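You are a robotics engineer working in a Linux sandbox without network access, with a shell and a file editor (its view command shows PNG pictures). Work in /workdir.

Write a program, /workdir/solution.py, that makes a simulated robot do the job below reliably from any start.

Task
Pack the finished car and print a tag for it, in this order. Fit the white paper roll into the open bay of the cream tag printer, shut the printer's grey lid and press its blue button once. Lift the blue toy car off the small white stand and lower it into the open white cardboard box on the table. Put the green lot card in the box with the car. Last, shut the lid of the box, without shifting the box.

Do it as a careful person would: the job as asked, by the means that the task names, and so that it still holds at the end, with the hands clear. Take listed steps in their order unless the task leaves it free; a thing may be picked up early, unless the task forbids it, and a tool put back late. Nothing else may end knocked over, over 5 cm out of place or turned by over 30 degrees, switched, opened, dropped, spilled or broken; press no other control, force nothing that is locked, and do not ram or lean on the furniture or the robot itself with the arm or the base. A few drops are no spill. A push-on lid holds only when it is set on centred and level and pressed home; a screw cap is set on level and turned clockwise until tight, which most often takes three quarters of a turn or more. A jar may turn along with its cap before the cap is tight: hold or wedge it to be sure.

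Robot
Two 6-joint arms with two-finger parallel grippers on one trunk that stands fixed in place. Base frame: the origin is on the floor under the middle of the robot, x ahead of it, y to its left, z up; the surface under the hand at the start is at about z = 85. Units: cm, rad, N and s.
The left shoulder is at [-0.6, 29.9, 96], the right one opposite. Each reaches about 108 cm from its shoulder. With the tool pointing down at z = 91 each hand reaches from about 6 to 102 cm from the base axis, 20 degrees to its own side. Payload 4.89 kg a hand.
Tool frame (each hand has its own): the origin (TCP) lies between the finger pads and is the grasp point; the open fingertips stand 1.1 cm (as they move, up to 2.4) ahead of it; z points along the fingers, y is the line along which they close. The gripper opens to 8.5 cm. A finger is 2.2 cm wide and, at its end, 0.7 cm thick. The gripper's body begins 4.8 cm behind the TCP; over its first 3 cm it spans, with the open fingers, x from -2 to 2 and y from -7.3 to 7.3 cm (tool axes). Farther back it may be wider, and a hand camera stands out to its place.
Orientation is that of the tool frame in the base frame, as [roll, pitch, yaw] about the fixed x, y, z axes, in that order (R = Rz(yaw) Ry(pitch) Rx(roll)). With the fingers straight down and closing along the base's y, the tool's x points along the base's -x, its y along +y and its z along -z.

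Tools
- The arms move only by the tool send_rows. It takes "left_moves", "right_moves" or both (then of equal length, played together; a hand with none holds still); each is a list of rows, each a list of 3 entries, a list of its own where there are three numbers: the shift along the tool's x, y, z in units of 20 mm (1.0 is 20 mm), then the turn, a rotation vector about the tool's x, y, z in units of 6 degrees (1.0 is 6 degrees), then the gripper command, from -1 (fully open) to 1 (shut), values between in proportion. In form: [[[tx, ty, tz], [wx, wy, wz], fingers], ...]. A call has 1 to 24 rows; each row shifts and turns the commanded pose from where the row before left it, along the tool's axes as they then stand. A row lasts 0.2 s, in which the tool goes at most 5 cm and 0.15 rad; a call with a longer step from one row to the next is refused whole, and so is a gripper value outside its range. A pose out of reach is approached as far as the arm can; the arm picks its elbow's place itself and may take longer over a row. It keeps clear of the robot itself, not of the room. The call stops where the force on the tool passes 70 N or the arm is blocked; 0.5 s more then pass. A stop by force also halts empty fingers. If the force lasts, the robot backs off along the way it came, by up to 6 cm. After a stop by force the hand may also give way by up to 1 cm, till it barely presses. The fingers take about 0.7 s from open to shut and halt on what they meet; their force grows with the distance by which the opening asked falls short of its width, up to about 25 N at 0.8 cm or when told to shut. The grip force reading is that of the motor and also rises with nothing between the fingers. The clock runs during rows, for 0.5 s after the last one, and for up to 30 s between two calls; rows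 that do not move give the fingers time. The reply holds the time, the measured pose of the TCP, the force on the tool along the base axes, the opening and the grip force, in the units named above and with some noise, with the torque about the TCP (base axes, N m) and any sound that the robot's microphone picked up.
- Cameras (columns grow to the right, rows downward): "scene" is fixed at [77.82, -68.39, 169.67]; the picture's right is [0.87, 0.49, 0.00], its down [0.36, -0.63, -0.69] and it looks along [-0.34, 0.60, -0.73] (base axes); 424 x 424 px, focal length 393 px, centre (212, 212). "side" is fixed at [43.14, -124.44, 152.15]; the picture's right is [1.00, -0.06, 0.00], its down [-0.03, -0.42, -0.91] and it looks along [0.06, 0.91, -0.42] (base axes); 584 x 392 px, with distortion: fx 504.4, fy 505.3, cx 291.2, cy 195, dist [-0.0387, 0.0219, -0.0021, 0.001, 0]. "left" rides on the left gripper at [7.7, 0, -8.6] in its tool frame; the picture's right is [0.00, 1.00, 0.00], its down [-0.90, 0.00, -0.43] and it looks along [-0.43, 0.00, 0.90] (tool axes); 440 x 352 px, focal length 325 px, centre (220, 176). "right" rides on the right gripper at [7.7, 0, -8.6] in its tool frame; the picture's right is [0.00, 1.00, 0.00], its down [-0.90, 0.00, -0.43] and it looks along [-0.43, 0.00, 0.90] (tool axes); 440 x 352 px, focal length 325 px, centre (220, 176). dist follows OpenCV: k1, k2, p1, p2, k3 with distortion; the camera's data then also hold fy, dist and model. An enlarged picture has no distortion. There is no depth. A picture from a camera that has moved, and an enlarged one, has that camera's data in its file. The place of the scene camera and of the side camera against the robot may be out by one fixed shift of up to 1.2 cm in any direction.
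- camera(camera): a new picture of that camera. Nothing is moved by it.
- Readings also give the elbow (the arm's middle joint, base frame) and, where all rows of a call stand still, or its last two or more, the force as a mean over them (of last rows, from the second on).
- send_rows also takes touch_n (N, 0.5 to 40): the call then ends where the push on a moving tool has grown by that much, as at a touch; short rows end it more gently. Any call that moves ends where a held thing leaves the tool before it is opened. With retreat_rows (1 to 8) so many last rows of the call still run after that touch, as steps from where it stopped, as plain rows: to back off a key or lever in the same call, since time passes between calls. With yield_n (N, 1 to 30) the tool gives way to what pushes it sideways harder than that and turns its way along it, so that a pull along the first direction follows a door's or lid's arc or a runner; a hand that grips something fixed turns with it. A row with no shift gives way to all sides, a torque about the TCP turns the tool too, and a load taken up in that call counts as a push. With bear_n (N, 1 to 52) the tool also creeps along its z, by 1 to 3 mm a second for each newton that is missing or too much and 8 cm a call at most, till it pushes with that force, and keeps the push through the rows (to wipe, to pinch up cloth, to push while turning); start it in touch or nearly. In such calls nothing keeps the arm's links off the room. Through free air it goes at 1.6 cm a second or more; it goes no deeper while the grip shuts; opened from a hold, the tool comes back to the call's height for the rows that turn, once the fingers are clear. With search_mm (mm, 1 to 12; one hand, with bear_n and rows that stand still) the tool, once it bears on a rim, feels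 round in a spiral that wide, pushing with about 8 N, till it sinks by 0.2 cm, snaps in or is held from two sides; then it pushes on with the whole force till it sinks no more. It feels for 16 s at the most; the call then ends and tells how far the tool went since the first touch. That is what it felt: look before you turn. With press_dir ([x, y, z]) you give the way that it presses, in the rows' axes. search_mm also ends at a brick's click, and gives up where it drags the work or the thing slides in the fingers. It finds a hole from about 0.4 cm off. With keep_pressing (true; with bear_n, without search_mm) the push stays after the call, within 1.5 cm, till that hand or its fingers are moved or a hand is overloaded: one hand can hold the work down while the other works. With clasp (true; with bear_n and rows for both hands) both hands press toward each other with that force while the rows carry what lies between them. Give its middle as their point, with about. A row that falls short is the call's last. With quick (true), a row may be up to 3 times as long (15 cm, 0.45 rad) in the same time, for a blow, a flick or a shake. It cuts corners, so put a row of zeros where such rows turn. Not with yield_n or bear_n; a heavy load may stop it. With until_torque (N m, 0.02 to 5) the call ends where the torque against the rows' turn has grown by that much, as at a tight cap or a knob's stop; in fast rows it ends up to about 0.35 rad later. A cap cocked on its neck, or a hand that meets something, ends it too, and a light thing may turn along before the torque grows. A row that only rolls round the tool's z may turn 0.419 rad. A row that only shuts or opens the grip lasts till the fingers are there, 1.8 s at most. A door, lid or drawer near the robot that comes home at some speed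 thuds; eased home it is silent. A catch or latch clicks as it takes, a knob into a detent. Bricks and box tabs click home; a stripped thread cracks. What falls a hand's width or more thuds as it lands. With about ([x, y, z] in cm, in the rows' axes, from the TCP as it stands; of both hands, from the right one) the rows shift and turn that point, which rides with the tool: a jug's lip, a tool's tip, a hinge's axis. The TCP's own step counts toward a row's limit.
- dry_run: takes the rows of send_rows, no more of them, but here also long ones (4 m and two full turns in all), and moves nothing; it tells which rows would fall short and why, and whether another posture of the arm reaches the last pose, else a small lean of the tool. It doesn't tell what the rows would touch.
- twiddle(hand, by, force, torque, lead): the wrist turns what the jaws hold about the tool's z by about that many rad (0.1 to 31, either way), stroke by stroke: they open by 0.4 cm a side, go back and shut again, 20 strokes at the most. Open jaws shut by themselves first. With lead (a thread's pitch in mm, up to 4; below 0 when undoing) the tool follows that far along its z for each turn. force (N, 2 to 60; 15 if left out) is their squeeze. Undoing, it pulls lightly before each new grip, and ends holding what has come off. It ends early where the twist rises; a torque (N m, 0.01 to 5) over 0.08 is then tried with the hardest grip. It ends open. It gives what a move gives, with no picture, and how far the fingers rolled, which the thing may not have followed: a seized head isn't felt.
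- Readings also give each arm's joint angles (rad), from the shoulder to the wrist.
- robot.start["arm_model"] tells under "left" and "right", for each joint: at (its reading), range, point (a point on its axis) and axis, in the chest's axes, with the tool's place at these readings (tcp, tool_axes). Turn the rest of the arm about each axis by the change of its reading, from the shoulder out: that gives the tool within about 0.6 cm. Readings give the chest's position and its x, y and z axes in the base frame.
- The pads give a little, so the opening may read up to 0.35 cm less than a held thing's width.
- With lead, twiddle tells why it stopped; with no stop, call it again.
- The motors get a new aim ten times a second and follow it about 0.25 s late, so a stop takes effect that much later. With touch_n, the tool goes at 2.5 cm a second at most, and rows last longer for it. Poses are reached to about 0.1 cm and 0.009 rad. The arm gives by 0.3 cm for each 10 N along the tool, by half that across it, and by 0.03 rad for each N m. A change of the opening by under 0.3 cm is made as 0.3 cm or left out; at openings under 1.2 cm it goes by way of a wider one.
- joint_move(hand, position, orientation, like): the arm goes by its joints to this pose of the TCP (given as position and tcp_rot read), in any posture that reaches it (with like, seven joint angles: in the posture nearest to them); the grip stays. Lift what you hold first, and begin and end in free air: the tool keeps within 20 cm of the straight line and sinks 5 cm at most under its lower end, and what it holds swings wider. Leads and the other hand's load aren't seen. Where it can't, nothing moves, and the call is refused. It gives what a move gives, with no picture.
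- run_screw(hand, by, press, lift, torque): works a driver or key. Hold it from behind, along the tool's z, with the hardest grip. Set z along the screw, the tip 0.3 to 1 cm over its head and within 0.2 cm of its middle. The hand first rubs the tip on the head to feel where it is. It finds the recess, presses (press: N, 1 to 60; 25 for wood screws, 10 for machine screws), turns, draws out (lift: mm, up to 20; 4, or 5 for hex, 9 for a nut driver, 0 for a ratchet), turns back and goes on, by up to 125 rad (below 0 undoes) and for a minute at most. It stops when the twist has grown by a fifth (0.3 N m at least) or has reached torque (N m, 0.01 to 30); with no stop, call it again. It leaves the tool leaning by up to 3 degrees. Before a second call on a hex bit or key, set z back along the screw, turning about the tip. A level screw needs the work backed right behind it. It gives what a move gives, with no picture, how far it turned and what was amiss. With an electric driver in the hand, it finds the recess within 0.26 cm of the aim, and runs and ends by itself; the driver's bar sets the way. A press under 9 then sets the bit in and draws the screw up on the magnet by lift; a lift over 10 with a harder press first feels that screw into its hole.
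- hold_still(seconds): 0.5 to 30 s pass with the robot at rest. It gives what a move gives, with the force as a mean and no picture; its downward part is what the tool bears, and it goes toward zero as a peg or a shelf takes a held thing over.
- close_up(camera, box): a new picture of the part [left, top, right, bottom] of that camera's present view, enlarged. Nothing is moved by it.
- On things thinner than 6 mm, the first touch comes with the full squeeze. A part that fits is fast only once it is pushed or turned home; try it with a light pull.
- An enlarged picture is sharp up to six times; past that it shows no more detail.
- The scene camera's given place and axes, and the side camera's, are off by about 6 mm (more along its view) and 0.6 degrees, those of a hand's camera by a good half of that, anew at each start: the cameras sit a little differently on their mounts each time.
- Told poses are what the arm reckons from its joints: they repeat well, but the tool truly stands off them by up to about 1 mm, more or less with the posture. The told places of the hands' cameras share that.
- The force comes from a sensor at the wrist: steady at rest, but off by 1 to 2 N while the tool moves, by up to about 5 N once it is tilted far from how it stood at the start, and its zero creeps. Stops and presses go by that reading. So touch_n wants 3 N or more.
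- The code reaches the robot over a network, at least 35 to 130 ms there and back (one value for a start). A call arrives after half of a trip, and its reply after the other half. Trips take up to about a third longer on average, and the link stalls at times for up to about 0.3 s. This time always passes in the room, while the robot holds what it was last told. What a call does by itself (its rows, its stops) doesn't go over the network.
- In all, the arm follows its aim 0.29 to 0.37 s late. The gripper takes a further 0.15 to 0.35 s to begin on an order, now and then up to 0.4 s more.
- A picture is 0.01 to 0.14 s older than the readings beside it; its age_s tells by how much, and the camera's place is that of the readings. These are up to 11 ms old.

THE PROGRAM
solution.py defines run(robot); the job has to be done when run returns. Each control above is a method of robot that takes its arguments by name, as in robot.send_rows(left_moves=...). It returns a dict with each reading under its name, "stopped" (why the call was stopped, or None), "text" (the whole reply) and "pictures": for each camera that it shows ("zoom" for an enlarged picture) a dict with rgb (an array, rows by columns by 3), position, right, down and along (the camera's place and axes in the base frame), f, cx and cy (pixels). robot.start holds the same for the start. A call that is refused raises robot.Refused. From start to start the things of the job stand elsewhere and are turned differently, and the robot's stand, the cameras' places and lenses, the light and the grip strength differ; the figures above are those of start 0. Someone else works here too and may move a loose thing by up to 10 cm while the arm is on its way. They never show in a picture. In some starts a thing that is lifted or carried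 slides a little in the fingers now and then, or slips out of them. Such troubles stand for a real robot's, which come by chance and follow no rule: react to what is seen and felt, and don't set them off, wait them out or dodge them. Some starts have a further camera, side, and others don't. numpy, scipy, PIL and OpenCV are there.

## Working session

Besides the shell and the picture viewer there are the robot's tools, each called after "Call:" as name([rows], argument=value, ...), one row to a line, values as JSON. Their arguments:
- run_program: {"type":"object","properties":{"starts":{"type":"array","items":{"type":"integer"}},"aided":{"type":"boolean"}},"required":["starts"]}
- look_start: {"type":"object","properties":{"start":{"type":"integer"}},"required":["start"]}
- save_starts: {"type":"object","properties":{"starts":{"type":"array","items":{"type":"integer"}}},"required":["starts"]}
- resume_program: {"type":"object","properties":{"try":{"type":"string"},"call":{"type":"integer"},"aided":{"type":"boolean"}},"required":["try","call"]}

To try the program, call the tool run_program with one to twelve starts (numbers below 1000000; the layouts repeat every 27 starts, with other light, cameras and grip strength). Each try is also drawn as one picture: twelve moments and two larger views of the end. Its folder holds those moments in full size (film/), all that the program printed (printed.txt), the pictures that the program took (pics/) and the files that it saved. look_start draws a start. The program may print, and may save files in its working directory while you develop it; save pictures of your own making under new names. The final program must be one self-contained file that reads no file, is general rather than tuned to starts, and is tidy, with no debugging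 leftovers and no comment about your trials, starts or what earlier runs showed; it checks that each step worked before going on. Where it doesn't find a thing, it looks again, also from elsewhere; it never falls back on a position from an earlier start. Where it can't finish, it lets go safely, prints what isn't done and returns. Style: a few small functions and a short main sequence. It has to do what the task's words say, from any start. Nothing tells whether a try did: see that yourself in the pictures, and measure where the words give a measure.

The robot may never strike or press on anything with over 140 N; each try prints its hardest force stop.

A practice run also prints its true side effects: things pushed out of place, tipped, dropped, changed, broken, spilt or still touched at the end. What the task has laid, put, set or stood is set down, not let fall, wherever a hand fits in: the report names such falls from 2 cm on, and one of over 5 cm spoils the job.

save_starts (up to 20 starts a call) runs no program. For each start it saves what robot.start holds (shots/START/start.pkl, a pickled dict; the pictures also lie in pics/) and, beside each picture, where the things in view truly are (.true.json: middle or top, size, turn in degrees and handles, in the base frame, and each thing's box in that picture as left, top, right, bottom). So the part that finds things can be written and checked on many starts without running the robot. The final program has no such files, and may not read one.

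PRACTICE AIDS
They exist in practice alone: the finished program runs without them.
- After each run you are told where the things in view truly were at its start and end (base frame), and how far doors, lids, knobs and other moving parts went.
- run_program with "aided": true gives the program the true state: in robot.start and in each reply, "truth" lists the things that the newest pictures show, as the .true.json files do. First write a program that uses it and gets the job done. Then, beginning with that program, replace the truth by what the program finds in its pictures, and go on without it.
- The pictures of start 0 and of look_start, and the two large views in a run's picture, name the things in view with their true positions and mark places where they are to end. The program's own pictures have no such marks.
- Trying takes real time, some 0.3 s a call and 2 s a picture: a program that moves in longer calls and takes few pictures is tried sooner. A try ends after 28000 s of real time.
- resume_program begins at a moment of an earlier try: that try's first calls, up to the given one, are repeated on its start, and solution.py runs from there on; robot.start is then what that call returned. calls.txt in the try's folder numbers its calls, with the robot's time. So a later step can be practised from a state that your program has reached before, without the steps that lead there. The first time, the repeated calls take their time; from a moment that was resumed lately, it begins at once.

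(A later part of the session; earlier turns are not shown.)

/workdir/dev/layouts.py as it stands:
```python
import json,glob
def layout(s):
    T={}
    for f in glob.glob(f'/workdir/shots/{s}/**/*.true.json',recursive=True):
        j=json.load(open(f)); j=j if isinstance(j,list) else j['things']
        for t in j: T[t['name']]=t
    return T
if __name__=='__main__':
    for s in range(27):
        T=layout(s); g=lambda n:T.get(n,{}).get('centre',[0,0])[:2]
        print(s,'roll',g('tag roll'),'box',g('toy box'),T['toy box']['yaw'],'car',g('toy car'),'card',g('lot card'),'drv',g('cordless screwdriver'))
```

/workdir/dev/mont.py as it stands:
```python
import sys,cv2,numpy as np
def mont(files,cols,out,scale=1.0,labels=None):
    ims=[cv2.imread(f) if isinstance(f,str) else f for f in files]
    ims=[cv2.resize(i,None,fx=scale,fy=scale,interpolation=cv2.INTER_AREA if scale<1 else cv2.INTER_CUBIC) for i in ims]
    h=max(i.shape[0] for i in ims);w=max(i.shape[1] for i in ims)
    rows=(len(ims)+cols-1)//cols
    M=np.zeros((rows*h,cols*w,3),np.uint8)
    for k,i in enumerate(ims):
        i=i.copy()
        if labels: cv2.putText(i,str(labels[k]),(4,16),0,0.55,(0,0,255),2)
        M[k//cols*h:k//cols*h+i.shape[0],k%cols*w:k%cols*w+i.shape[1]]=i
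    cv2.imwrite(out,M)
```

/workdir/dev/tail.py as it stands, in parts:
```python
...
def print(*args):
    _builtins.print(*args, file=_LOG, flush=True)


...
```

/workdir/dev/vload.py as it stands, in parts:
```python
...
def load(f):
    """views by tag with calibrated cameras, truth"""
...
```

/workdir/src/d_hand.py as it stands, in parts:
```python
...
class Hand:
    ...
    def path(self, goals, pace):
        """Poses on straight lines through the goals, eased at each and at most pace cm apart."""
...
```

```bash
cd /workdir && for s in 6 7; do echo "### $s"; cat runs/015_start$s/log.txt | cut -c1-220; done; echo; cat runs/015_start2/log.txt | cut -c1-200
```

```text
### 6
  [10] roll q 0.48 at [ 50.11 -13.11  90.68] 0 err [ 0.01 -0.01 -0.32] 0.0
  [10] printer q 0.69 at [ 82.28 -24.05  94.08] -0 err [-0.22 -0.15  0.18] -0.4
  [10] car q 0.76 at [64.79 40.48 95.66] 56 err [-0.19 -0.16  1.46] 0.6
  [10] card q 0.83 at [ 43.91 -32.03  91.67] 90 err [ 0.03 -0.09 -0.03] -0.1
  [10] box q 0.44 at [38.82  5.93 93.7 ] 110 err [-0.03 -0.5  -0.  ] -0.5
  [10] screwdriver q 0.52 at [ 68.69  -6.   105.  ] 0 err [0.19 0.5  0.  ] 0.0
== load_roll
room 2.5 0
  [13] roll q 0.80 at [ 50.2  -12.94  91.02] 0 err [0.1  0.16 0.02] 0.0
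  [15] roll q 0.77 at [ 50.23 -13.05  91.03] 0 err [0.13 0.05 0.03] 0.0
room 4 0
in hand 0.6078974541197432 [[ 0.22 -0.03 -0.97]
 [-0.11 -0.11  0.32]]
  [25] t=50.4 TRUTH tag roll [48.0, -27.0, 96.0] yaw 165.0 tilt 2 now None
  [25] t=50.4 send_rows stopped=stopped in row 1 (right hand): the held thing left the tool [] w=5.59,0.0
Traceback (most recent call last):
  File "solution.py", line 750, in run
    _run(_Spy(robot))
    ~~~~^^^^^^^^^^^^^
  File "solution.py", line 679, in run
    step(bench)
    ~~~~^^^^^^^
  File "solution.py", line 507, in load_roll
    raise Mishap("the right hand missed the roll")
<run_path>.Mishap: the right hand missed the roll

### 7
  [10] roll q 0.64 at [40.2  -6.55 90.92] 0 err [-0.   -0.15 -0.08] 0.0
  [10] printer q 0.73 at [ 77.56 -29.04  94.17] -0 err [ 0.06 -0.14  0.27] -0.2
  [10] car q 0.75 at [59.57 35.46 94.51] 55 err [-0.34  0.01  0.31] -0.3
  [10] card q 0.77 at [ 39.22 -36.96  92.18] 90 err [-0.04  0.22  0.48] -0.4
  [10] box q 0.53 at [38.72 10.36 93.7 ] 92 err [-0.14  0.09 -0.  ] -0.4
  [10] screwdriver q 0.42 at [ 63.76 -11.12 105.  ] 0 err [0.26 0.38 0.  ] 0.0
== load_roll
room 0.94 4
  [13] roll q 0.78 at [40.24 -6.57 90.96] 0 err [ 0.04 -0.17 -0.04] 0.0
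  [15] roll q 0.75 at [40.21 -6.48 90.95] 0 err [ 0.01 -0.08 -0.05] 0.0
room 4 0
  [18] t=34.3 TRUTH tag roll [38.5, -6.1, 88.0] yaw -12.0 tilt 0 now None
  [18] t=34.3 send_rows stopped=stopped in row 7 (left hand): the held thing left the tool [] w=0.8,8.53
Traceback (most recent call last):
  File "solution.py", line 750, in run
    _run(_Spy(robot))
    ~~~~^^^^^^^^^^^^^
  File "solution.py", line 679, in run
    step(bench)
    ~~~~^^^^^^^
  File "solution.py", line 498, in load_roll
    left.travel(middle @ giving, pace=3.5)
    ~~~~~~~~~~~^^^^^^^^^^^^^^^^^^^^^^^^^^^
  File "solution.py", line 365, in travel
    self.move(raised(self.pose, level), raised(goal, level), goal, pace=pace)
    ~~~~~~~~~^^^^^^^^^^^^^^^^^^^^^^^^^^^^^^^^^^^^^^^^^^^^^^^^^^^^^^^^^^^^^^^^
  File "solution.py", line 356, in move
    raise Mishap(f"the {self.side} hand didn't get through: {stopped or 'out of reach'}")
<run_path>.Mishap: the left hand didn't get through: stopped in row 7 (left hand): the held thing left the tool; the commanded pose is now the measured one


  [10] roll q 0.85 at [ 45.91 -23.5   91.09] 0 err [0.11 0.1  0.09] 0.0
  [10] printer q 0.69 at [ 82.48 -33.9   94.13] -0 err [-0.02  0.    0.23] -0.4
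  [10] car q 0.76 at [64.69 30.54 93.98] 55 err [-0.21 -0.04 -0.22] -0.1
  [10] card q 0.83 at [ 44.05 -41.8   91.84] 89 err [-0.2   0.05  0.14] -0.6
  [10] box q 0.62 at [41.66 -7.54 93.7 ] 178 err [-0.15  0.04 -0.  ] 0.5
  [10] screwdriver q 0.65 at [ 68.86 -16.09 105.  ] 0 err [0.36 0.41 0.  ] 0.0
== load_roll
room 2.5 0
  [13] roll q 0.82 at [ 45.81 -23.61  90.99] 0 err [ 0.01 -0.01 -0.01] 0.0
  [15] roll q 0.73 at [ 45.77 -23.64  91.03] 0 err [-0.03 -0.04  0.03] 0.0
room 4 3
in hand 0.7193836065439078 [[ 0.    0.01 -1.  ]
 [-0.13  0.12 -0.11]]
  [32] printer q 0.74 at [ 82.5  -33.94  94.12] -0 err [-0.   -0.04  0.22] -0.3
  [34] t=76.2 TRUTH tag roll [89.2, -30.4, 91.3] yaw -1.0 tilt 89 now None
  [34] t=76.2 send_rows stopped=stopped in row 17 (right hand): TOUCH [] w=8.52,6.0
rim [-0.05 -0.03  0.01]
  [36] t=79.1 TRUTH tag roll [89.7, -30.2, 89.2] yaw 0.0 tilt 90 now None
== shut_printer
  [43] t=96.1 TRUTH printer lid [90.2, -30.5, 94.5] yaw None tilt None now 8.2
None
  [44] t=98.1 TRUTH printer lid [90.1, -30.5, 93.9] yaw None tilt None now -0.0
  [44] t=98.1 send_rows stopped=stopped in row 7 (right hand): TOUCH ['heard: click'] w=8.52,0.0
lid [ 0.04 -0.05  0.14]
  [48] printer q 0.52 at [ 82.42 -33.9   94.24] -1 err [-0.08 -0.    0.34] -0.5
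== print_tag
  [51] t=109.4 send_rows stopped= ['heard: click'] w=8.52,0.0
button [ 0.04 -0.03  0.55]
== pack_car
  [58] box q 0.53 at [41.49 -7.49 93.7 ] 178 err [ 0.01 -0.   -0.  ] 1.2
lid 100.0
room 2.5 0
  [60] car q 0.64 at [64.67 30.63 94.4 ] 54 err [-0.14  0.02  0.2 ] -0.5
  [62] car q 0.58 at [64.6  30.51 94.45] 55 err [-0.28  0.02  0.25] 0.3
  [70] box q 0.49 at [41.26 -7.41 93.7 ] 177 err [ 0.26 -0.06 -0.  ] 0.4
  [73] box q 0.39 at [41.28 -7.36 93.7 ] 178 err [ 0.23 -0.12 -0.  ] 1.1
  [74] t=162.7 TRUTH toy car [41.9, -1.1, 90.9] yaw -92.0 tilt 6 now None
  [75] t=164.2 TRUTH toy car [41.9, -1.1, 90.1] yaw -92.0 tilt 3 now None
  [76] t=165.9 TRUTH toy car [41.9, -1.1, 89.1] yaw -92.0 tilt 3 now None
  [76] t=165.9 send_rows stopped=stopped in row 6 (left hand): TOUCH [] w=5.64,8.48
floor [-1.24 -6.61 -1.09]
  [77] t=167.2 TRUTH toy car [41.9, -0.7, 88.9] yaw -91.0 tilt 0 now None
  [77] t=167.2 TRUTH toy box [41.9, -1.3, 89.3] yaw 178.0 tilt 0 now None
  [77] t=167.2 TRUTH box lid [41.7, -8.0, 99.8] yaw None tilt None now 100.9
  [83] box q 0.56 at [41.7  -7.03 93.7 ] 179 err [-0.    0.13 -0.  ] 1.0
lid 100.0
== pack_card
  [88] card q 0.88 at [ 44.03 -41.94  91.83] 89 err [-0.06  0.03  0.13] -0.5
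  [92] card q 0.86 at [ 44.04 -41.95  91.82] -91 err [-0.05  0.04  0.12] -0.6
  [94] t=213.6 TRUTH lot card [43.6, -41.8, 92.1] yaw -91.0 tilt 21 now None
card in hand 0.5884361775716146 [ 0.16  0.58 -0.01] -1.2189787281710092
  [103] box q 0.61 at [41.42 -7.11 93.7 ] 179 err [ 0.28  0.22 -0.  ] 0.7
  [105] box q 0.62 at [41.43 -7.09 93.7 ] 179 err [ 0.27  0.2  -0.  ] 0.8
  [106] t=248.6 TRUTH lot card [41.8, -5.0, 91.7] yaw -1.0 tilt 67 now None
  [107] t=250.7 TRUTH lot card [41.8, -5.3, 89.5] yaw -1.0 tilt 71 now None
  [108] t=252.0 TRUTH lot card [41.7, -5.1, 88.9] yaw -1.0 tilt 68 now None
  [114] box q 0.58 at [41.7  -7.04 93.7 ] 179 err [-0.    0.14 -0.  ] 1.1
lid 100.0
== shut_box
room 2.5 0
  [118] t=288.2 TRUTH box lid [41.9, -0.7, 94.2] yaw None tilt None now 5.3
None
  [120] t=291.3 TRUTH box lid [41.9, -0.7, 93.6] yaw None tilt None now -0.0
  [120] t=291.3 send_rows stopped=stopped in row 8 (left hand): TOUCH ['heard: thud'] w=0.0,8.52
lid [-0.   -0.06  0.03]
  [124] box q 0.35 at [41.73 -6.97 93.7 ] 179 err [-0.02  0.08 -0.  ] 0.7
lid 82.0
```

```bash
cd /workdir && python3 dev/layouts.py; cat dev/vload.py; cat dev/pp.py
```

```text
0 roll [44.0, -15.0] box [36.6, 1.7] -81.0 car [58.7, 34.2] card [39.0, -37.0] drv [63.5, -11.5]
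1 roll [36.9, -9.1] box [37.0, 11.1] -1.0 car [58.7, 34.2] card [38.9, -37.0] drv [63.5, -11.5]
2 roll [45.8, -23.6] box [41.8, -1.9] 177.0 car [63.7, 29.2] card [44.0, -42.0] drv [68.5, -16.5]
3 roll [47.9, -18.2] box [38.6, 8.6] -14.0 car [58.7, 39.2] card [38.9, -32.0] drv [63.5, -6.5]
4 roll [46.9, -21.1] box [48.0, 3.7] 171.0 car [58.7, 34.2] card [39.0, -37.0] drv [63.5, -11.5]
5 roll [49.1, -25.5] box [46.9, -5.5] -87.0 car [63.7, 34.2] card [43.9, -37.0] drv [68.5, -11.5]
6 roll [50.1, -13.1] box [43.6, 7.7] 110.0 car [63.7, 39.2] card [44.0, -32.0] drv [0, 0]
7 roll [40.2, -6.4] box [44.4, 10.7] 92.0 car [58.7, 34.2] card [39.0, -37.0] drv [63.5, -11.5]
8 roll [38.3, -10.6] box [34.4, 14.5] -89.0 car [58.7, 34.2] card [38.9, -37.0] drv [63.5, -11.5]
9 roll [49.7, -21.3] box [46.2, -1.7] -89.0 car [63.7, 39.2] card [43.9, -32.0] drv [68.5, -6.5]
10 roll [41.0, -30.2] box [41.4, 2.6] 1.0 car [63.7, 29.2] card [43.9, -42.0] drv [68.5, -16.5]
11 roll [42.8, -9.8] box [39.7, 12.4] 125.0 car [58.7, 34.2] card [39.0, -37.0] drv [63.5, -11.5]
12 roll [46.4, -25.5] box [43.0, 2.2] -65.0 car [63.7, 29.2] card [44.0, -42.0] drv [68.5, -16.5]
13 roll [44.2, -6.0] box [38.5, 21.0] 127.0 car [58.7, 29.2] card [39.0, -42.0] drv [63.5, -16.5]
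14 roll [43.4, -4.2] box [36.5, 18.6] -94.0 car [58.7, 39.2] card [39.0, -32.0] drv [63.5, -6.5]
15 roll [47.4, -8.5] box [46.4, 22.1] -89.0 car [63.7, 39.2] card [43.9, -32.0] drv [68.5, -6.5]
16 roll [45.6, -26.8] box [38.9, 12.9] -117.0 car [58.7, 34.2] card [38.9, -37.0] drv [63.5, -11.5]
17 roll [48.0, -8.7] box [43.7, 9.8] -6.0 car [63.7, 34.2] card [44.0, -37.0] drv [68.5, -11.5]
18 roll [38.7, -23.2] box [43.5, 4.1] 106.0 car [63.7, 34.2] card [43.9, -37.0] drv [68.5, -11.5]
19 roll [33.5, -13.9] box [39.7, 9.0] 46.0 car [58.7, 34.2] card [38.9, -37.0] drv [63.5, -11.5]
20 roll [47.7, -19.6] box [41.3, 14.9] 87.0 car [58.7, 39.2] card [39.0, -32.0] drv [63.5, -6.5]
21 roll [44.6, -15.9] box [39.5, 12.5] 115.0 car [58.7, 29.2] card [39.0, -42.0] drv [63.5, -16.5]
22 roll [35.9, -18.5] box [38.1, 2.2] 10.0 car [58.7, 29.2] card [39.0, -42.0] drv [63.5, -16.5]
23 roll [37.8, -28.0] box [41.7, 10.5] -95.0 car [58.7, 34.2] card [38.9, -37.0] drv [63.5, -11.5]
24 roll [39.4, -13.5] box [35.5, 2.8] 71.0 car [58.7, 29.2] card [39.0, -42.0] drv [63.5, -16.5]
25 roll [42.5, -9.9] box [42.0, 28.8] -80.0 car [58.7, 39.2] card [38.9, -32.0] drv [63.5, -6.5]
26 roll [35.3, -22.8] box [35.9, -3.3] 111.0 car [58.7, 34.2] card [39.0, -37.0] drv [63.5, -11.5]
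import pickle,glob,sys,os
for f in sorted(glob.glob('/workdir/src/[a-c]_*.py')): exec(open(f).read())
sys.path.insert(0,'/workdir/dev')
from mont import mont
np.set_printoptions(precision=2,suppress=True,linewidth=170)
def told(p):
    T=np.eye(4); T[:3,:3]=Rotation.from_matrix(np.array([p['right'],p['down'],p['along']]).T).as_matrix(); T[:3,3]=p['position']; return T
def draw(v,items,s=2,gamma=0.8,crop=None):
    im=cv2.resize((np.clip(v.rgb*0.85,0,1)**gamma*255).astype(np.uint8)[...,::-1],None,fx=s,fy=s,interpolation=cv2.INTER_CUBIC)
    allp=[]
    for (o,T),col in zip(items,[(0,0,255),(0,160,0),(255,0,255),(255,0,0)]*3):
        for u in v.pixels(apply(T,o[:,0])):
            if abs(u).max()<5000: cv2.circle(im,tuple(int(x) for x in np.round((u+0.5)*s-0.5)),1,col,-1); allp.append((u+.5)*s)
    if crop:
        c=np.mean(allp,0).astype(int); x=int(np.clip(c[0]-crop//2,0,im.shape[1]-crop)); y=int(np.clip(c[1]-crop//2,0,im.shape[0]-crop)); im=im[y:y+crop,x:x+crop]
    return im
RECS=sorted(glob.glob('/workdir/runs/010_start*/rec.pkl'),key=lambda f:int(f.split('start')[1].split('/')[0]))
def load(f):
    """views by tag with calibrated cameras, truth"""
    d=pickle.load(open(f,'rb')); cf=f.replace('rec.pkl','cal.pkl')
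    if not os.path.exists(cf):
        pickle.dump({h:mount_error([l['pic'] for l in d['log'] if l['hand']==h][:3]) for h in('left','right')},open(cf,'wb'))
    cal=pickle.load(open(cf,'rb')); V={}
    for l in d['log']:
        v=View(l['pic'],told(l['pic'])@cal[l['hand']]); v.raw=told(l['pic']); V.setdefault(l['tag'],[]).append(v)
    return V,d['truth']
def tpose(t,z=None,dyaw=0):
    c=list(t.get('centre',t.get('top')))
    if z is not None:c[2]=z
    return shift(*c)@turn('z',t.get('yaw',0)+dyaw)
def err(T,P):
    D=inv(T)@P; return np.array([*D[:3,3],heading(D)])
# usage: pp.py run_dir_glob cols scale [calls...]  -> view/m1.png of the pictures the program took
import sys,glob,pickle; sys.path.insert(0,'/workdir/dev')
from mont import mont
d=sorted(glob.glob(f'/workdir/runs/{sys.argv[1]}'))[0]
P=[p for p in pickle.load(open(d+'/pics.pkl','rb')) if p['hand'] in('left','right','zoom')]
print([p['call'] for p in P])
if len(sys.argv)>4: P=[p for p in P if str(p['call']) in sys.argv[4:]]
mont([p['pic']['rgb'][...,::-1].copy() for p in P],int(sys.argv[2]),'/workdir/view/m1.png',float(sys.argv[3]),labels=[f"{p['call']} {p['hand']}" for p in P])
```

```bash
cd /workdir && python3 dev/pp.py '015_start6' 4 0.9; ls runs/015_start6 runs/015_start6/film; cat runs/015_start6/calls.txt | tail -12 | cut -c1-250; python3 - <<'E'
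import pickle
for s in (6,2):
  P=pickle.load(open(f'/workdir/runs/015_start{s}/pics.pkl','rb'))
  for p in P:
    if 17<p['call']<33: print(s,p['call'],p['hand'],p['truth']['tag roll'], p['reply']['left_gripper_width'], p['reply']['left_grip_force'])
E
```

```text
[0, 0, 1, 2, 4, 6, 8, 10, 13, 15, 20, 22]
runs/015_start6:
calls.txt
film
film.png
log.txt
pics
pics.pkl
printed.txt
solution.py

runs/015_start6/film:
00_0s.png
01_6s.png
02_11s.png
03_11s.png
04_17s.png
05_24s.png
06_30s.png
07_35s.png
08_42s.png
09_42s.png
10_47s.png
11_50s.png
14 23.6 s send_rows
15 23.7 s camera
16 27.8 s send_rows
17 29.8 s send_rows
18 35.5 s send_rows
19 38.5 s send_rows
20 38.6 s camera
21 41.9 s send_rows
22 42.0 s camera
23 47.5 s send_rows
24 48.3 s send_rows
25 50.4 s send_rowsTraceback (most recent call last):
  File "<stdin>", line 5, in <module>
KeyError: 'left_gripper_width'
```

View /workdir/view/m1.png

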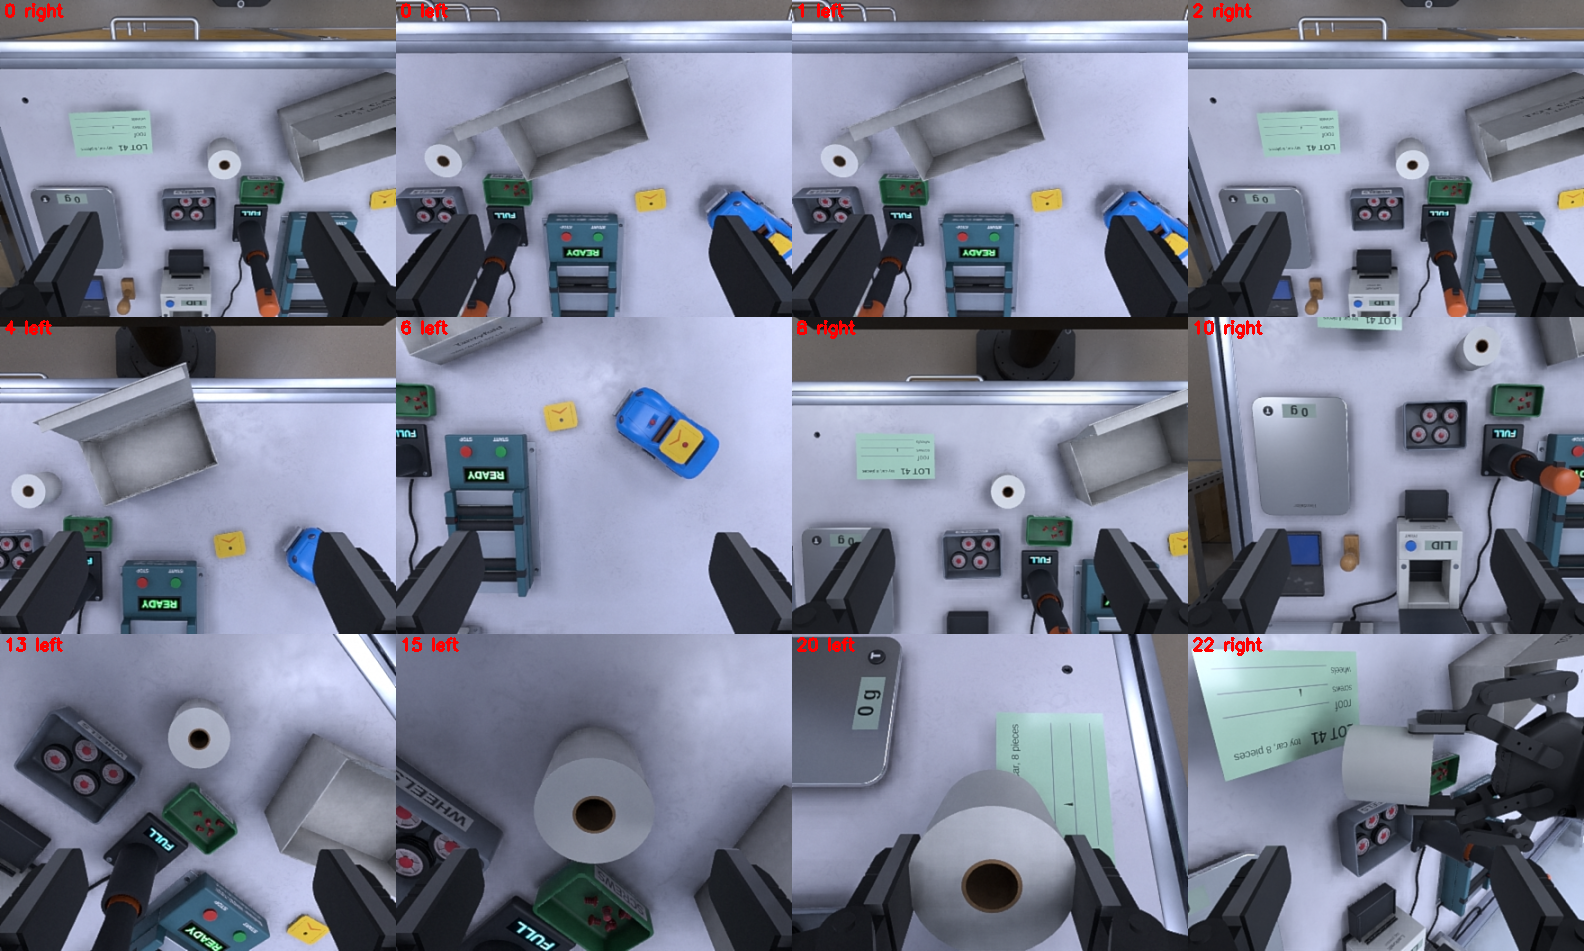

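```bash
cd /workdir && python3 - <<'E'
import cv2,sys,pickle
sys.path.insert(0,'dev')
from mont import mont
ims=[cv2.imread(f'runs/015_start6/film/{n}.png') for n in ('09_42s','10_47s','11_50s')]
print([i.shape for i in ims])
mont(ims,3,'view/m1.png',1.0)
for s in (6,2):
  P=pickle.load(open(f'/workdir/runs/015_start{s}/pics.pkl','rb'))
  for p in P:
    if 17<p['call']<33: print(s,p['call'],p['hand'],p['truth']['tag roll'])
E
```

```text
[(400, 640, 3), (400, 640, 3), (400, 640, 3)]
6 20 left {'name': 'tag roll', 'centre': [48.0, -28.0, 97.4], 'size': [5.8, 5.8, 6.0], 'yaw': 167.0, 'tilt': 35, 'foot_top_z': [92.9, 101.9]}
6 22 right {'name': 'tag roll', 'centre': [48.0, -28.0, 97.4], 'size': [5.8, 5.8, 6.0], 'yaw': 167.0, 'tilt': 35, 'foot_top_z': [92.9, 101.9]}
2 20 left {'name': 'tag roll', 'centre': [48.0, -34.0, 97.9], 'size': [5.8, 5.8, 6.0], 'yaw': -15.0, 'tilt': 45, 'foot_top_z': [93.1, 102.7]}
2 22 right {'name': 'tag roll', 'centre': [48.0, -34.0, 97.9], 'size': [5.8, 5.8, 6.0], 'yaw': -15.0, 'tilt': 45, 'foot_top_z': [93.1, 102.7]}
2 32 right {'name': 'tag roll', 'centre': [86.5, -30.4, 108.2], 'size': [5.8, 5.8, 6.0], 'yaw': -1.0, 'tilt': 89, 'foot_top_z': [104.0, 112.3]}
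```

View /workdir/view/m1.png

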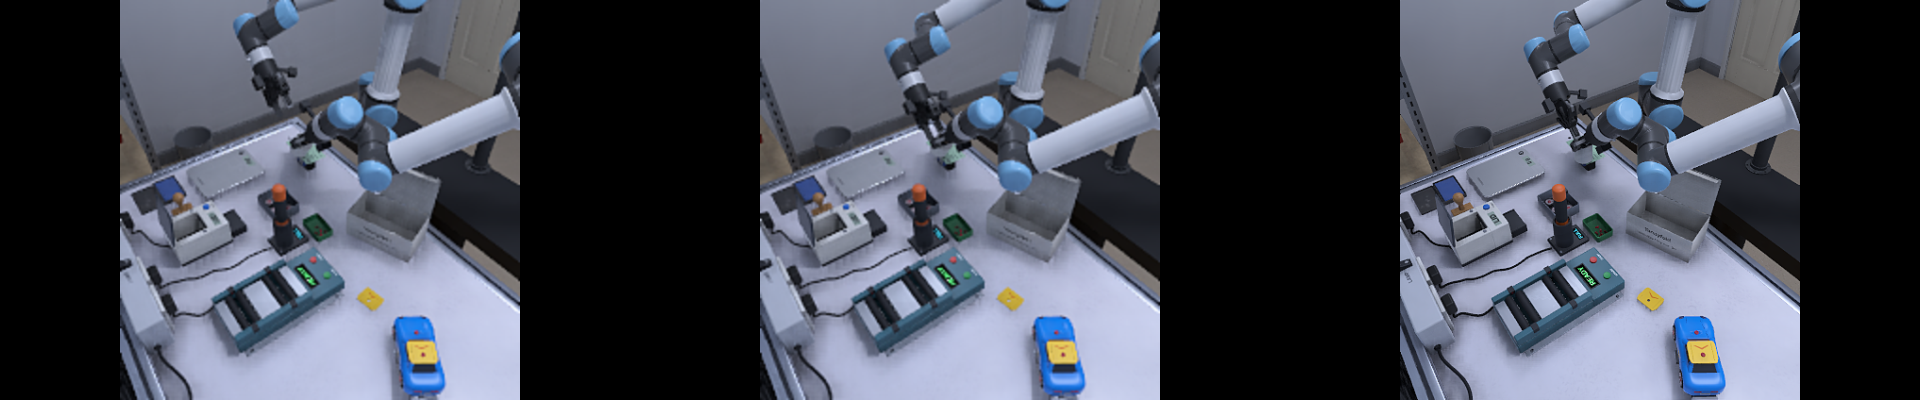

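```bash
cd /workdir && python3 - <<'E'
import pickle
P=pickle.load(open('runs/015_start2/pics.pkl','rb'))
T=P[-1]['truth']
for k,v in T.items(): print(k, {a:b for a,b in v.items() if a!='name'})
print(P[5]['reply'].keys())
E
python3 dev/pp.py '015_start2' 4 0.9 32 38 48 55 66 71 83 92 101 103 105 114 124
```

```text
tag roll {'centre': [89.7, -30.2, 89.2], 'size': [5.8, 5.8, 6.0], 'yaw': 0.0, 'tilt': 90, 'foot_top_z': [85.6, 92.8]}
printer lid {'centre': [90.1, -30.5, 93.9], 'handles': [[85.0, -30.5, 94.1]], 'moves': 'turns', 'axis': [0.0, 1.0, 0.0], 'pivot': [94.8, -30.5, 93.8], 'now': -0.0, 'shut_open': [0.0, 105.0]}
print button {'centre': [82.5, -33.9, 93.5], 'handles': [[82.5, -33.9, 93.9]], 'moves': 'slides', 'axis': [0.0, 0.0, -1.0], 'now': -0.0, 'shut_open': [0.0, 0.3]}
toy car {'centre': [41.9, -0.6, 88.9], 'size': [8.4, 16.4, 5.4], 'yaw': -91.0, 'tilt': 0, 'foot_top_z': [86.1, 91.6]}
toy box {'centre': [41.9, -1.3, 89.3], 'size': [19.5, 11.2, 8.6], 'yaw': 178.0, 'tilt': 0, 'foot_top_z': [85.0, 93.6]}
lot card {'centre': [41.7, -4.9, 88.8], 'size': [12.7, 7.6, 0.0], 'yaw': -1.0, 'tilt': 65, 'foot_top_z': [85.4, 92.3]}
box lid {'centre': [41.9, -0.7, 93.6], 'handles': [[42.0, 4.2, 93.7]], 'moves': 'turns', 'axis': [1.0, -0.03, 0.0], 'pivot': [41.7, -6.9, 93.7], 'now': -0.0, 'shut_open': [0.0, 150.0]}
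tape measure {'centre': [44.0, -42.0, 88.3], 'size': [7.2, 3.2, 6.7], 'yaw': -90.0, 'tilt': 1, 'foot_top_z': [85.0, 91.7]}
cordless screwdriver {'centre': [68.5, -16.5, 97.5], 'size': [3.4, 3.4, 17.7], 'yaw': -90.0, 'tilt': 0, 'foot_top_z': [88.6, 106.3]}
spare wheel {'centre': [60.8, -26.5, 86.0], 'size': [3.4, 3.4, 1.2], 'yaw': -82.0, 'tilt': 0, 'foot_top_z': [85.4, 86.6]}
parts tray {'centre': [58.2, -15.0, 86.2], 'size': [8.5, 5.5, 2.4], 'yaw': -92.0, 'tilt': 0, 'foot_top_z': [85.0, 87.4]}
front right wheel {'centre': [37.1, 3.1, 87.1], 'moves': 'turns', 'axis': [-0.02, -1.0, 0.0], 'pivot': [37.1, 3.1, 87.1], 'now': 4.1, 'shut_open': [0.0, 360.0]}
car roof {'centre': [43.7, -0.7, 91.5], 'size': [5.7, 4.5, 0.7], 'yaw': -91.0, 'tilt': 0, 'foot_top_z': [91.2, 91.9]}
roof screw {'centre': [44.3, -0.7, 91.6], 'size': [0.9, 0.9, 1.0], 'yaw': -91.0, 'tilt': 0, 'foot_top_z': [91.1, 92.1]}
rear left wheel {'centre': [47.0, -4.4, 87.1], 'moves': 'turns', 'axis': [-0.02, -1.0, 0.0], 'pivot': [47.0, -4.4, 87.1], 'now': 0.4, 'shut_open': [0.0, 360.0]}
front left wheel {'centre': [37.0, -4.2, 87.1], 'moves': 'turns', 'axis': [-0.02, -1.0, 0.0], 'pivot': [37.0, -4.2, 87.1], 'now': 0.6, 'shut_open': [0.0, 360.0]}
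bonnet screw {'centre': [38.6, -0.6, 89.7], 'size': [0.9, 0.9, 1.0], 'yaw': -91.0, 'tilt': 0, 'foot_top_z': [89.2, 90.2]}
direction switch {'centre': [66.6, -16.5, 103.9], 'handles': [[66.2, -16.5, 103.9]], 'moves': 'slides', 'axis': [0.0, 0.0, 1.0], 'now': -0.5, 'shut_open': [-0.5, 0.5]}
printer roll bay {'top': [89.4, -30.5, 86.4], 'size': [7.2, 8.6], 'yaw': -90.0}
bench scale tare button {'centre': [59.9, -59.0, 86.9], 'handles': [[59.9, -59.0, 87.1]], 'moves': 'slides', 'axis': [0.0, 0.0, -1.0], 'now': -0.0, 'shut_open': [0.0, 0.2]}
bench scale {'centre': [68.5, -53.5, 85.9], 'size': [17.0, 22.0, 1.8], 'yaw': -90.0, 'tilt': 0, 'foot_top_z': [85.0, 86.8]}
spare screw {'centre': [58.0, -15.6, 85.8], 'size': [0.9, 1.2, 0.9], 'yaw': -130.0, 'tilt': 0, 'foot_top_z': [85.4, 86.3]}
tag printer {'centre': [84.9, -30.5, 89.2], 'size': [11.0, 20.3, 8.5], 'yaw': -90.0, 'tilt': 0, 'foot_top_z': [85.0, 93.5]}
lamp switch {'centre': [106.9, -25.0, 96.0], 'handles': [[106.9, -25.0, 96.4]], 'moves': 'turns', 'axis': [0.0, 1.0, 0.0], 'pivot': [107.0, -25.0, 95.8], 'now': -12.0, 'shut_open': [-12.0, 12.0]}
charging dock plug {'centre': [102.8, -22.2, 90.8], 'size': [3.6, 4.0, 4.3], 'yaw': -90.0, 'tilt': 90, 'foot_top_z': [88.8, 92.8]}
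rubber stamp {'centre': [87.0, -45.0, 88.9], 'size': [6.2, 3.2, 7.8], 'yaw': 0.0, 'tilt': 0, 'foot_top_z': [85.0, 92.8], 'handles': [[87.0, -45.0, 91.1]]}
charging dock cord {'centre': [88.3, -19.2, 85.5], 'corners': [[101.9, -22.1, 85.7], [72.5, -16.5, 85.7], [72.5, -16.5, 85.7], [101.9, -22.1, 85.7]], 'top_z': 87.8}
tag printer plug {'centre': [102.8, -45.0, 90.8], 'size': [3.6, 4.0, 4.3], 'yaw': -90.0, 'tilt': 90, 'foot_top_z': [88.8, 92.8]}
tag printer cord {'centre': [98.9, -40.0, 85.7], 'corners': [[102.2, -44.7, 85.8], [95.1, -32.5, 86.2], [95.1, -32.5, 86.2], [100.5, -45.0, 85.4]], 'top_z': 87.8}
roller tester plug {'centre': [102.8, -12.2, 90.8], 'size': [3.6, 4.0, 4.3], 'yaw': -90.0, 'tilt': 90, 'foot_top_z': [88.8, 92.8]}
start button {'centre': [66.9, 1.5, 88.7], 'handles': [[66.9, 1.5, 89.1]], 'moves': 'slides', 'axis': [0.0, 0.0, -1.0], 'now': -0.0, 'shut_open': [0.0, 0.3]}
stop button {'centre': [66.9, -4.5, 88.7], 'handles': [[66.9, -4.5, 89.1]], 'moves': 'slides', 'axis': [0.0, 0.0, -1.0], 'now': -0.0, 'shut_open': [0.0, 0.3]}
first test roller {'centre': [77.3, -1.5, 89.4], 'moves': 'turns', 'axis': [0.0, -1.0, 0.0], 'pivot': [77.3, -1.5, 89.4], 'now': 0.0, 'shut_open': [0.0, 360.0]}
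top drawer {'centre': [45.6, -36.2, 69.9], 'handles': [[26.8, -36.2, 74.3]], 'moves': 'slides', 'axis': [-1.0, 0.0, 0.0], 'now': 0.0, 'shut_open': [0.0, 38.0]}
second test roller {'centre': [80.0, -1.5, 89.4], 'moves': 'turns', 'axis': [0.0, -1.0, 0.0], 'pivot': [80.0, -1.5, 89.4], 'now': 0.0, 'shut_open': [0.0, 360.0]}
dict_keys(['stopped', 'taken'])
[0, 0, 1, 2, 4, 6, 8, 10, 13, 15, 20, 22, 32, 39, 48, 55, 58, 60, 62, 66, 70, 71, 73, 83, 86, 88, 92, 101, 103, 105, 114, 124]
```

View /workdir/view/m1.png

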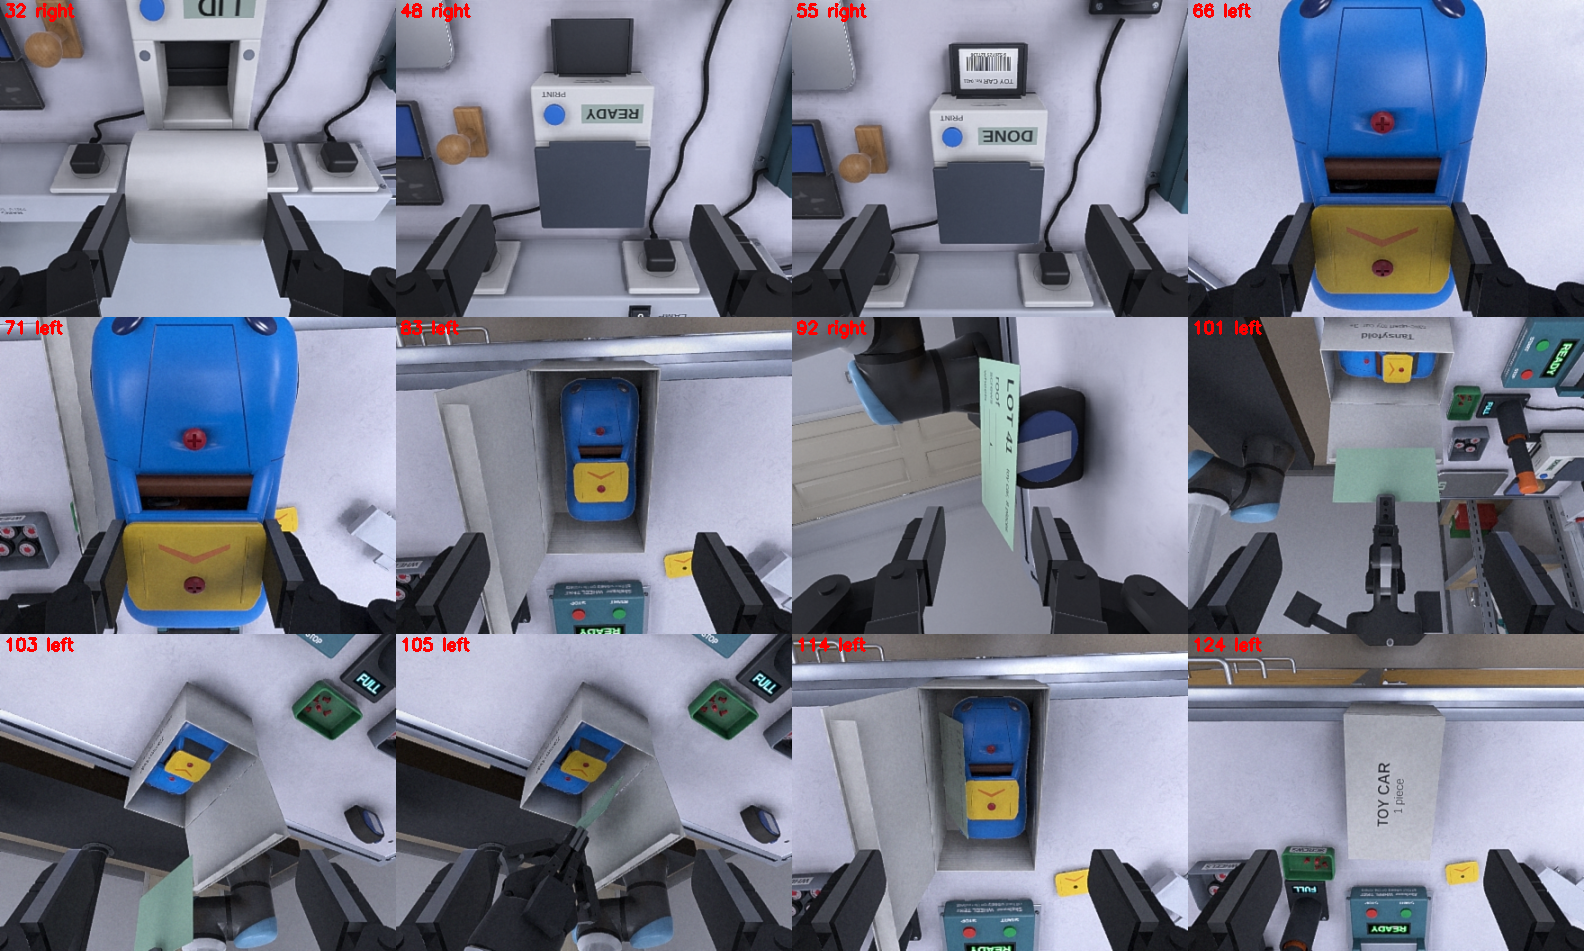

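```bash
cd /workdir && python3 - <<'E'
import pickle,glob,sys
sys.path.insert(0,'dev')
from mont import mont
ims=[];lab=[]
for d in sorted(glob.glob('runs/015_start*'))+sorted(glob.glob('runs/014_start*')):
    P=[p for p in pickle.load(open(d+'/pics.pkl','rb')) if p['hand']=='right' and 36<p['call']<44]
    for p in P[:1]: ims.append(p['pic']['rgb'][...,::-1].copy()); lab.append(d[5:]+' %d'%p['call'])
mont(ims[:8],4,'view/m1.png',0.9,labels=lab)
E
```

```text
(no output)
```

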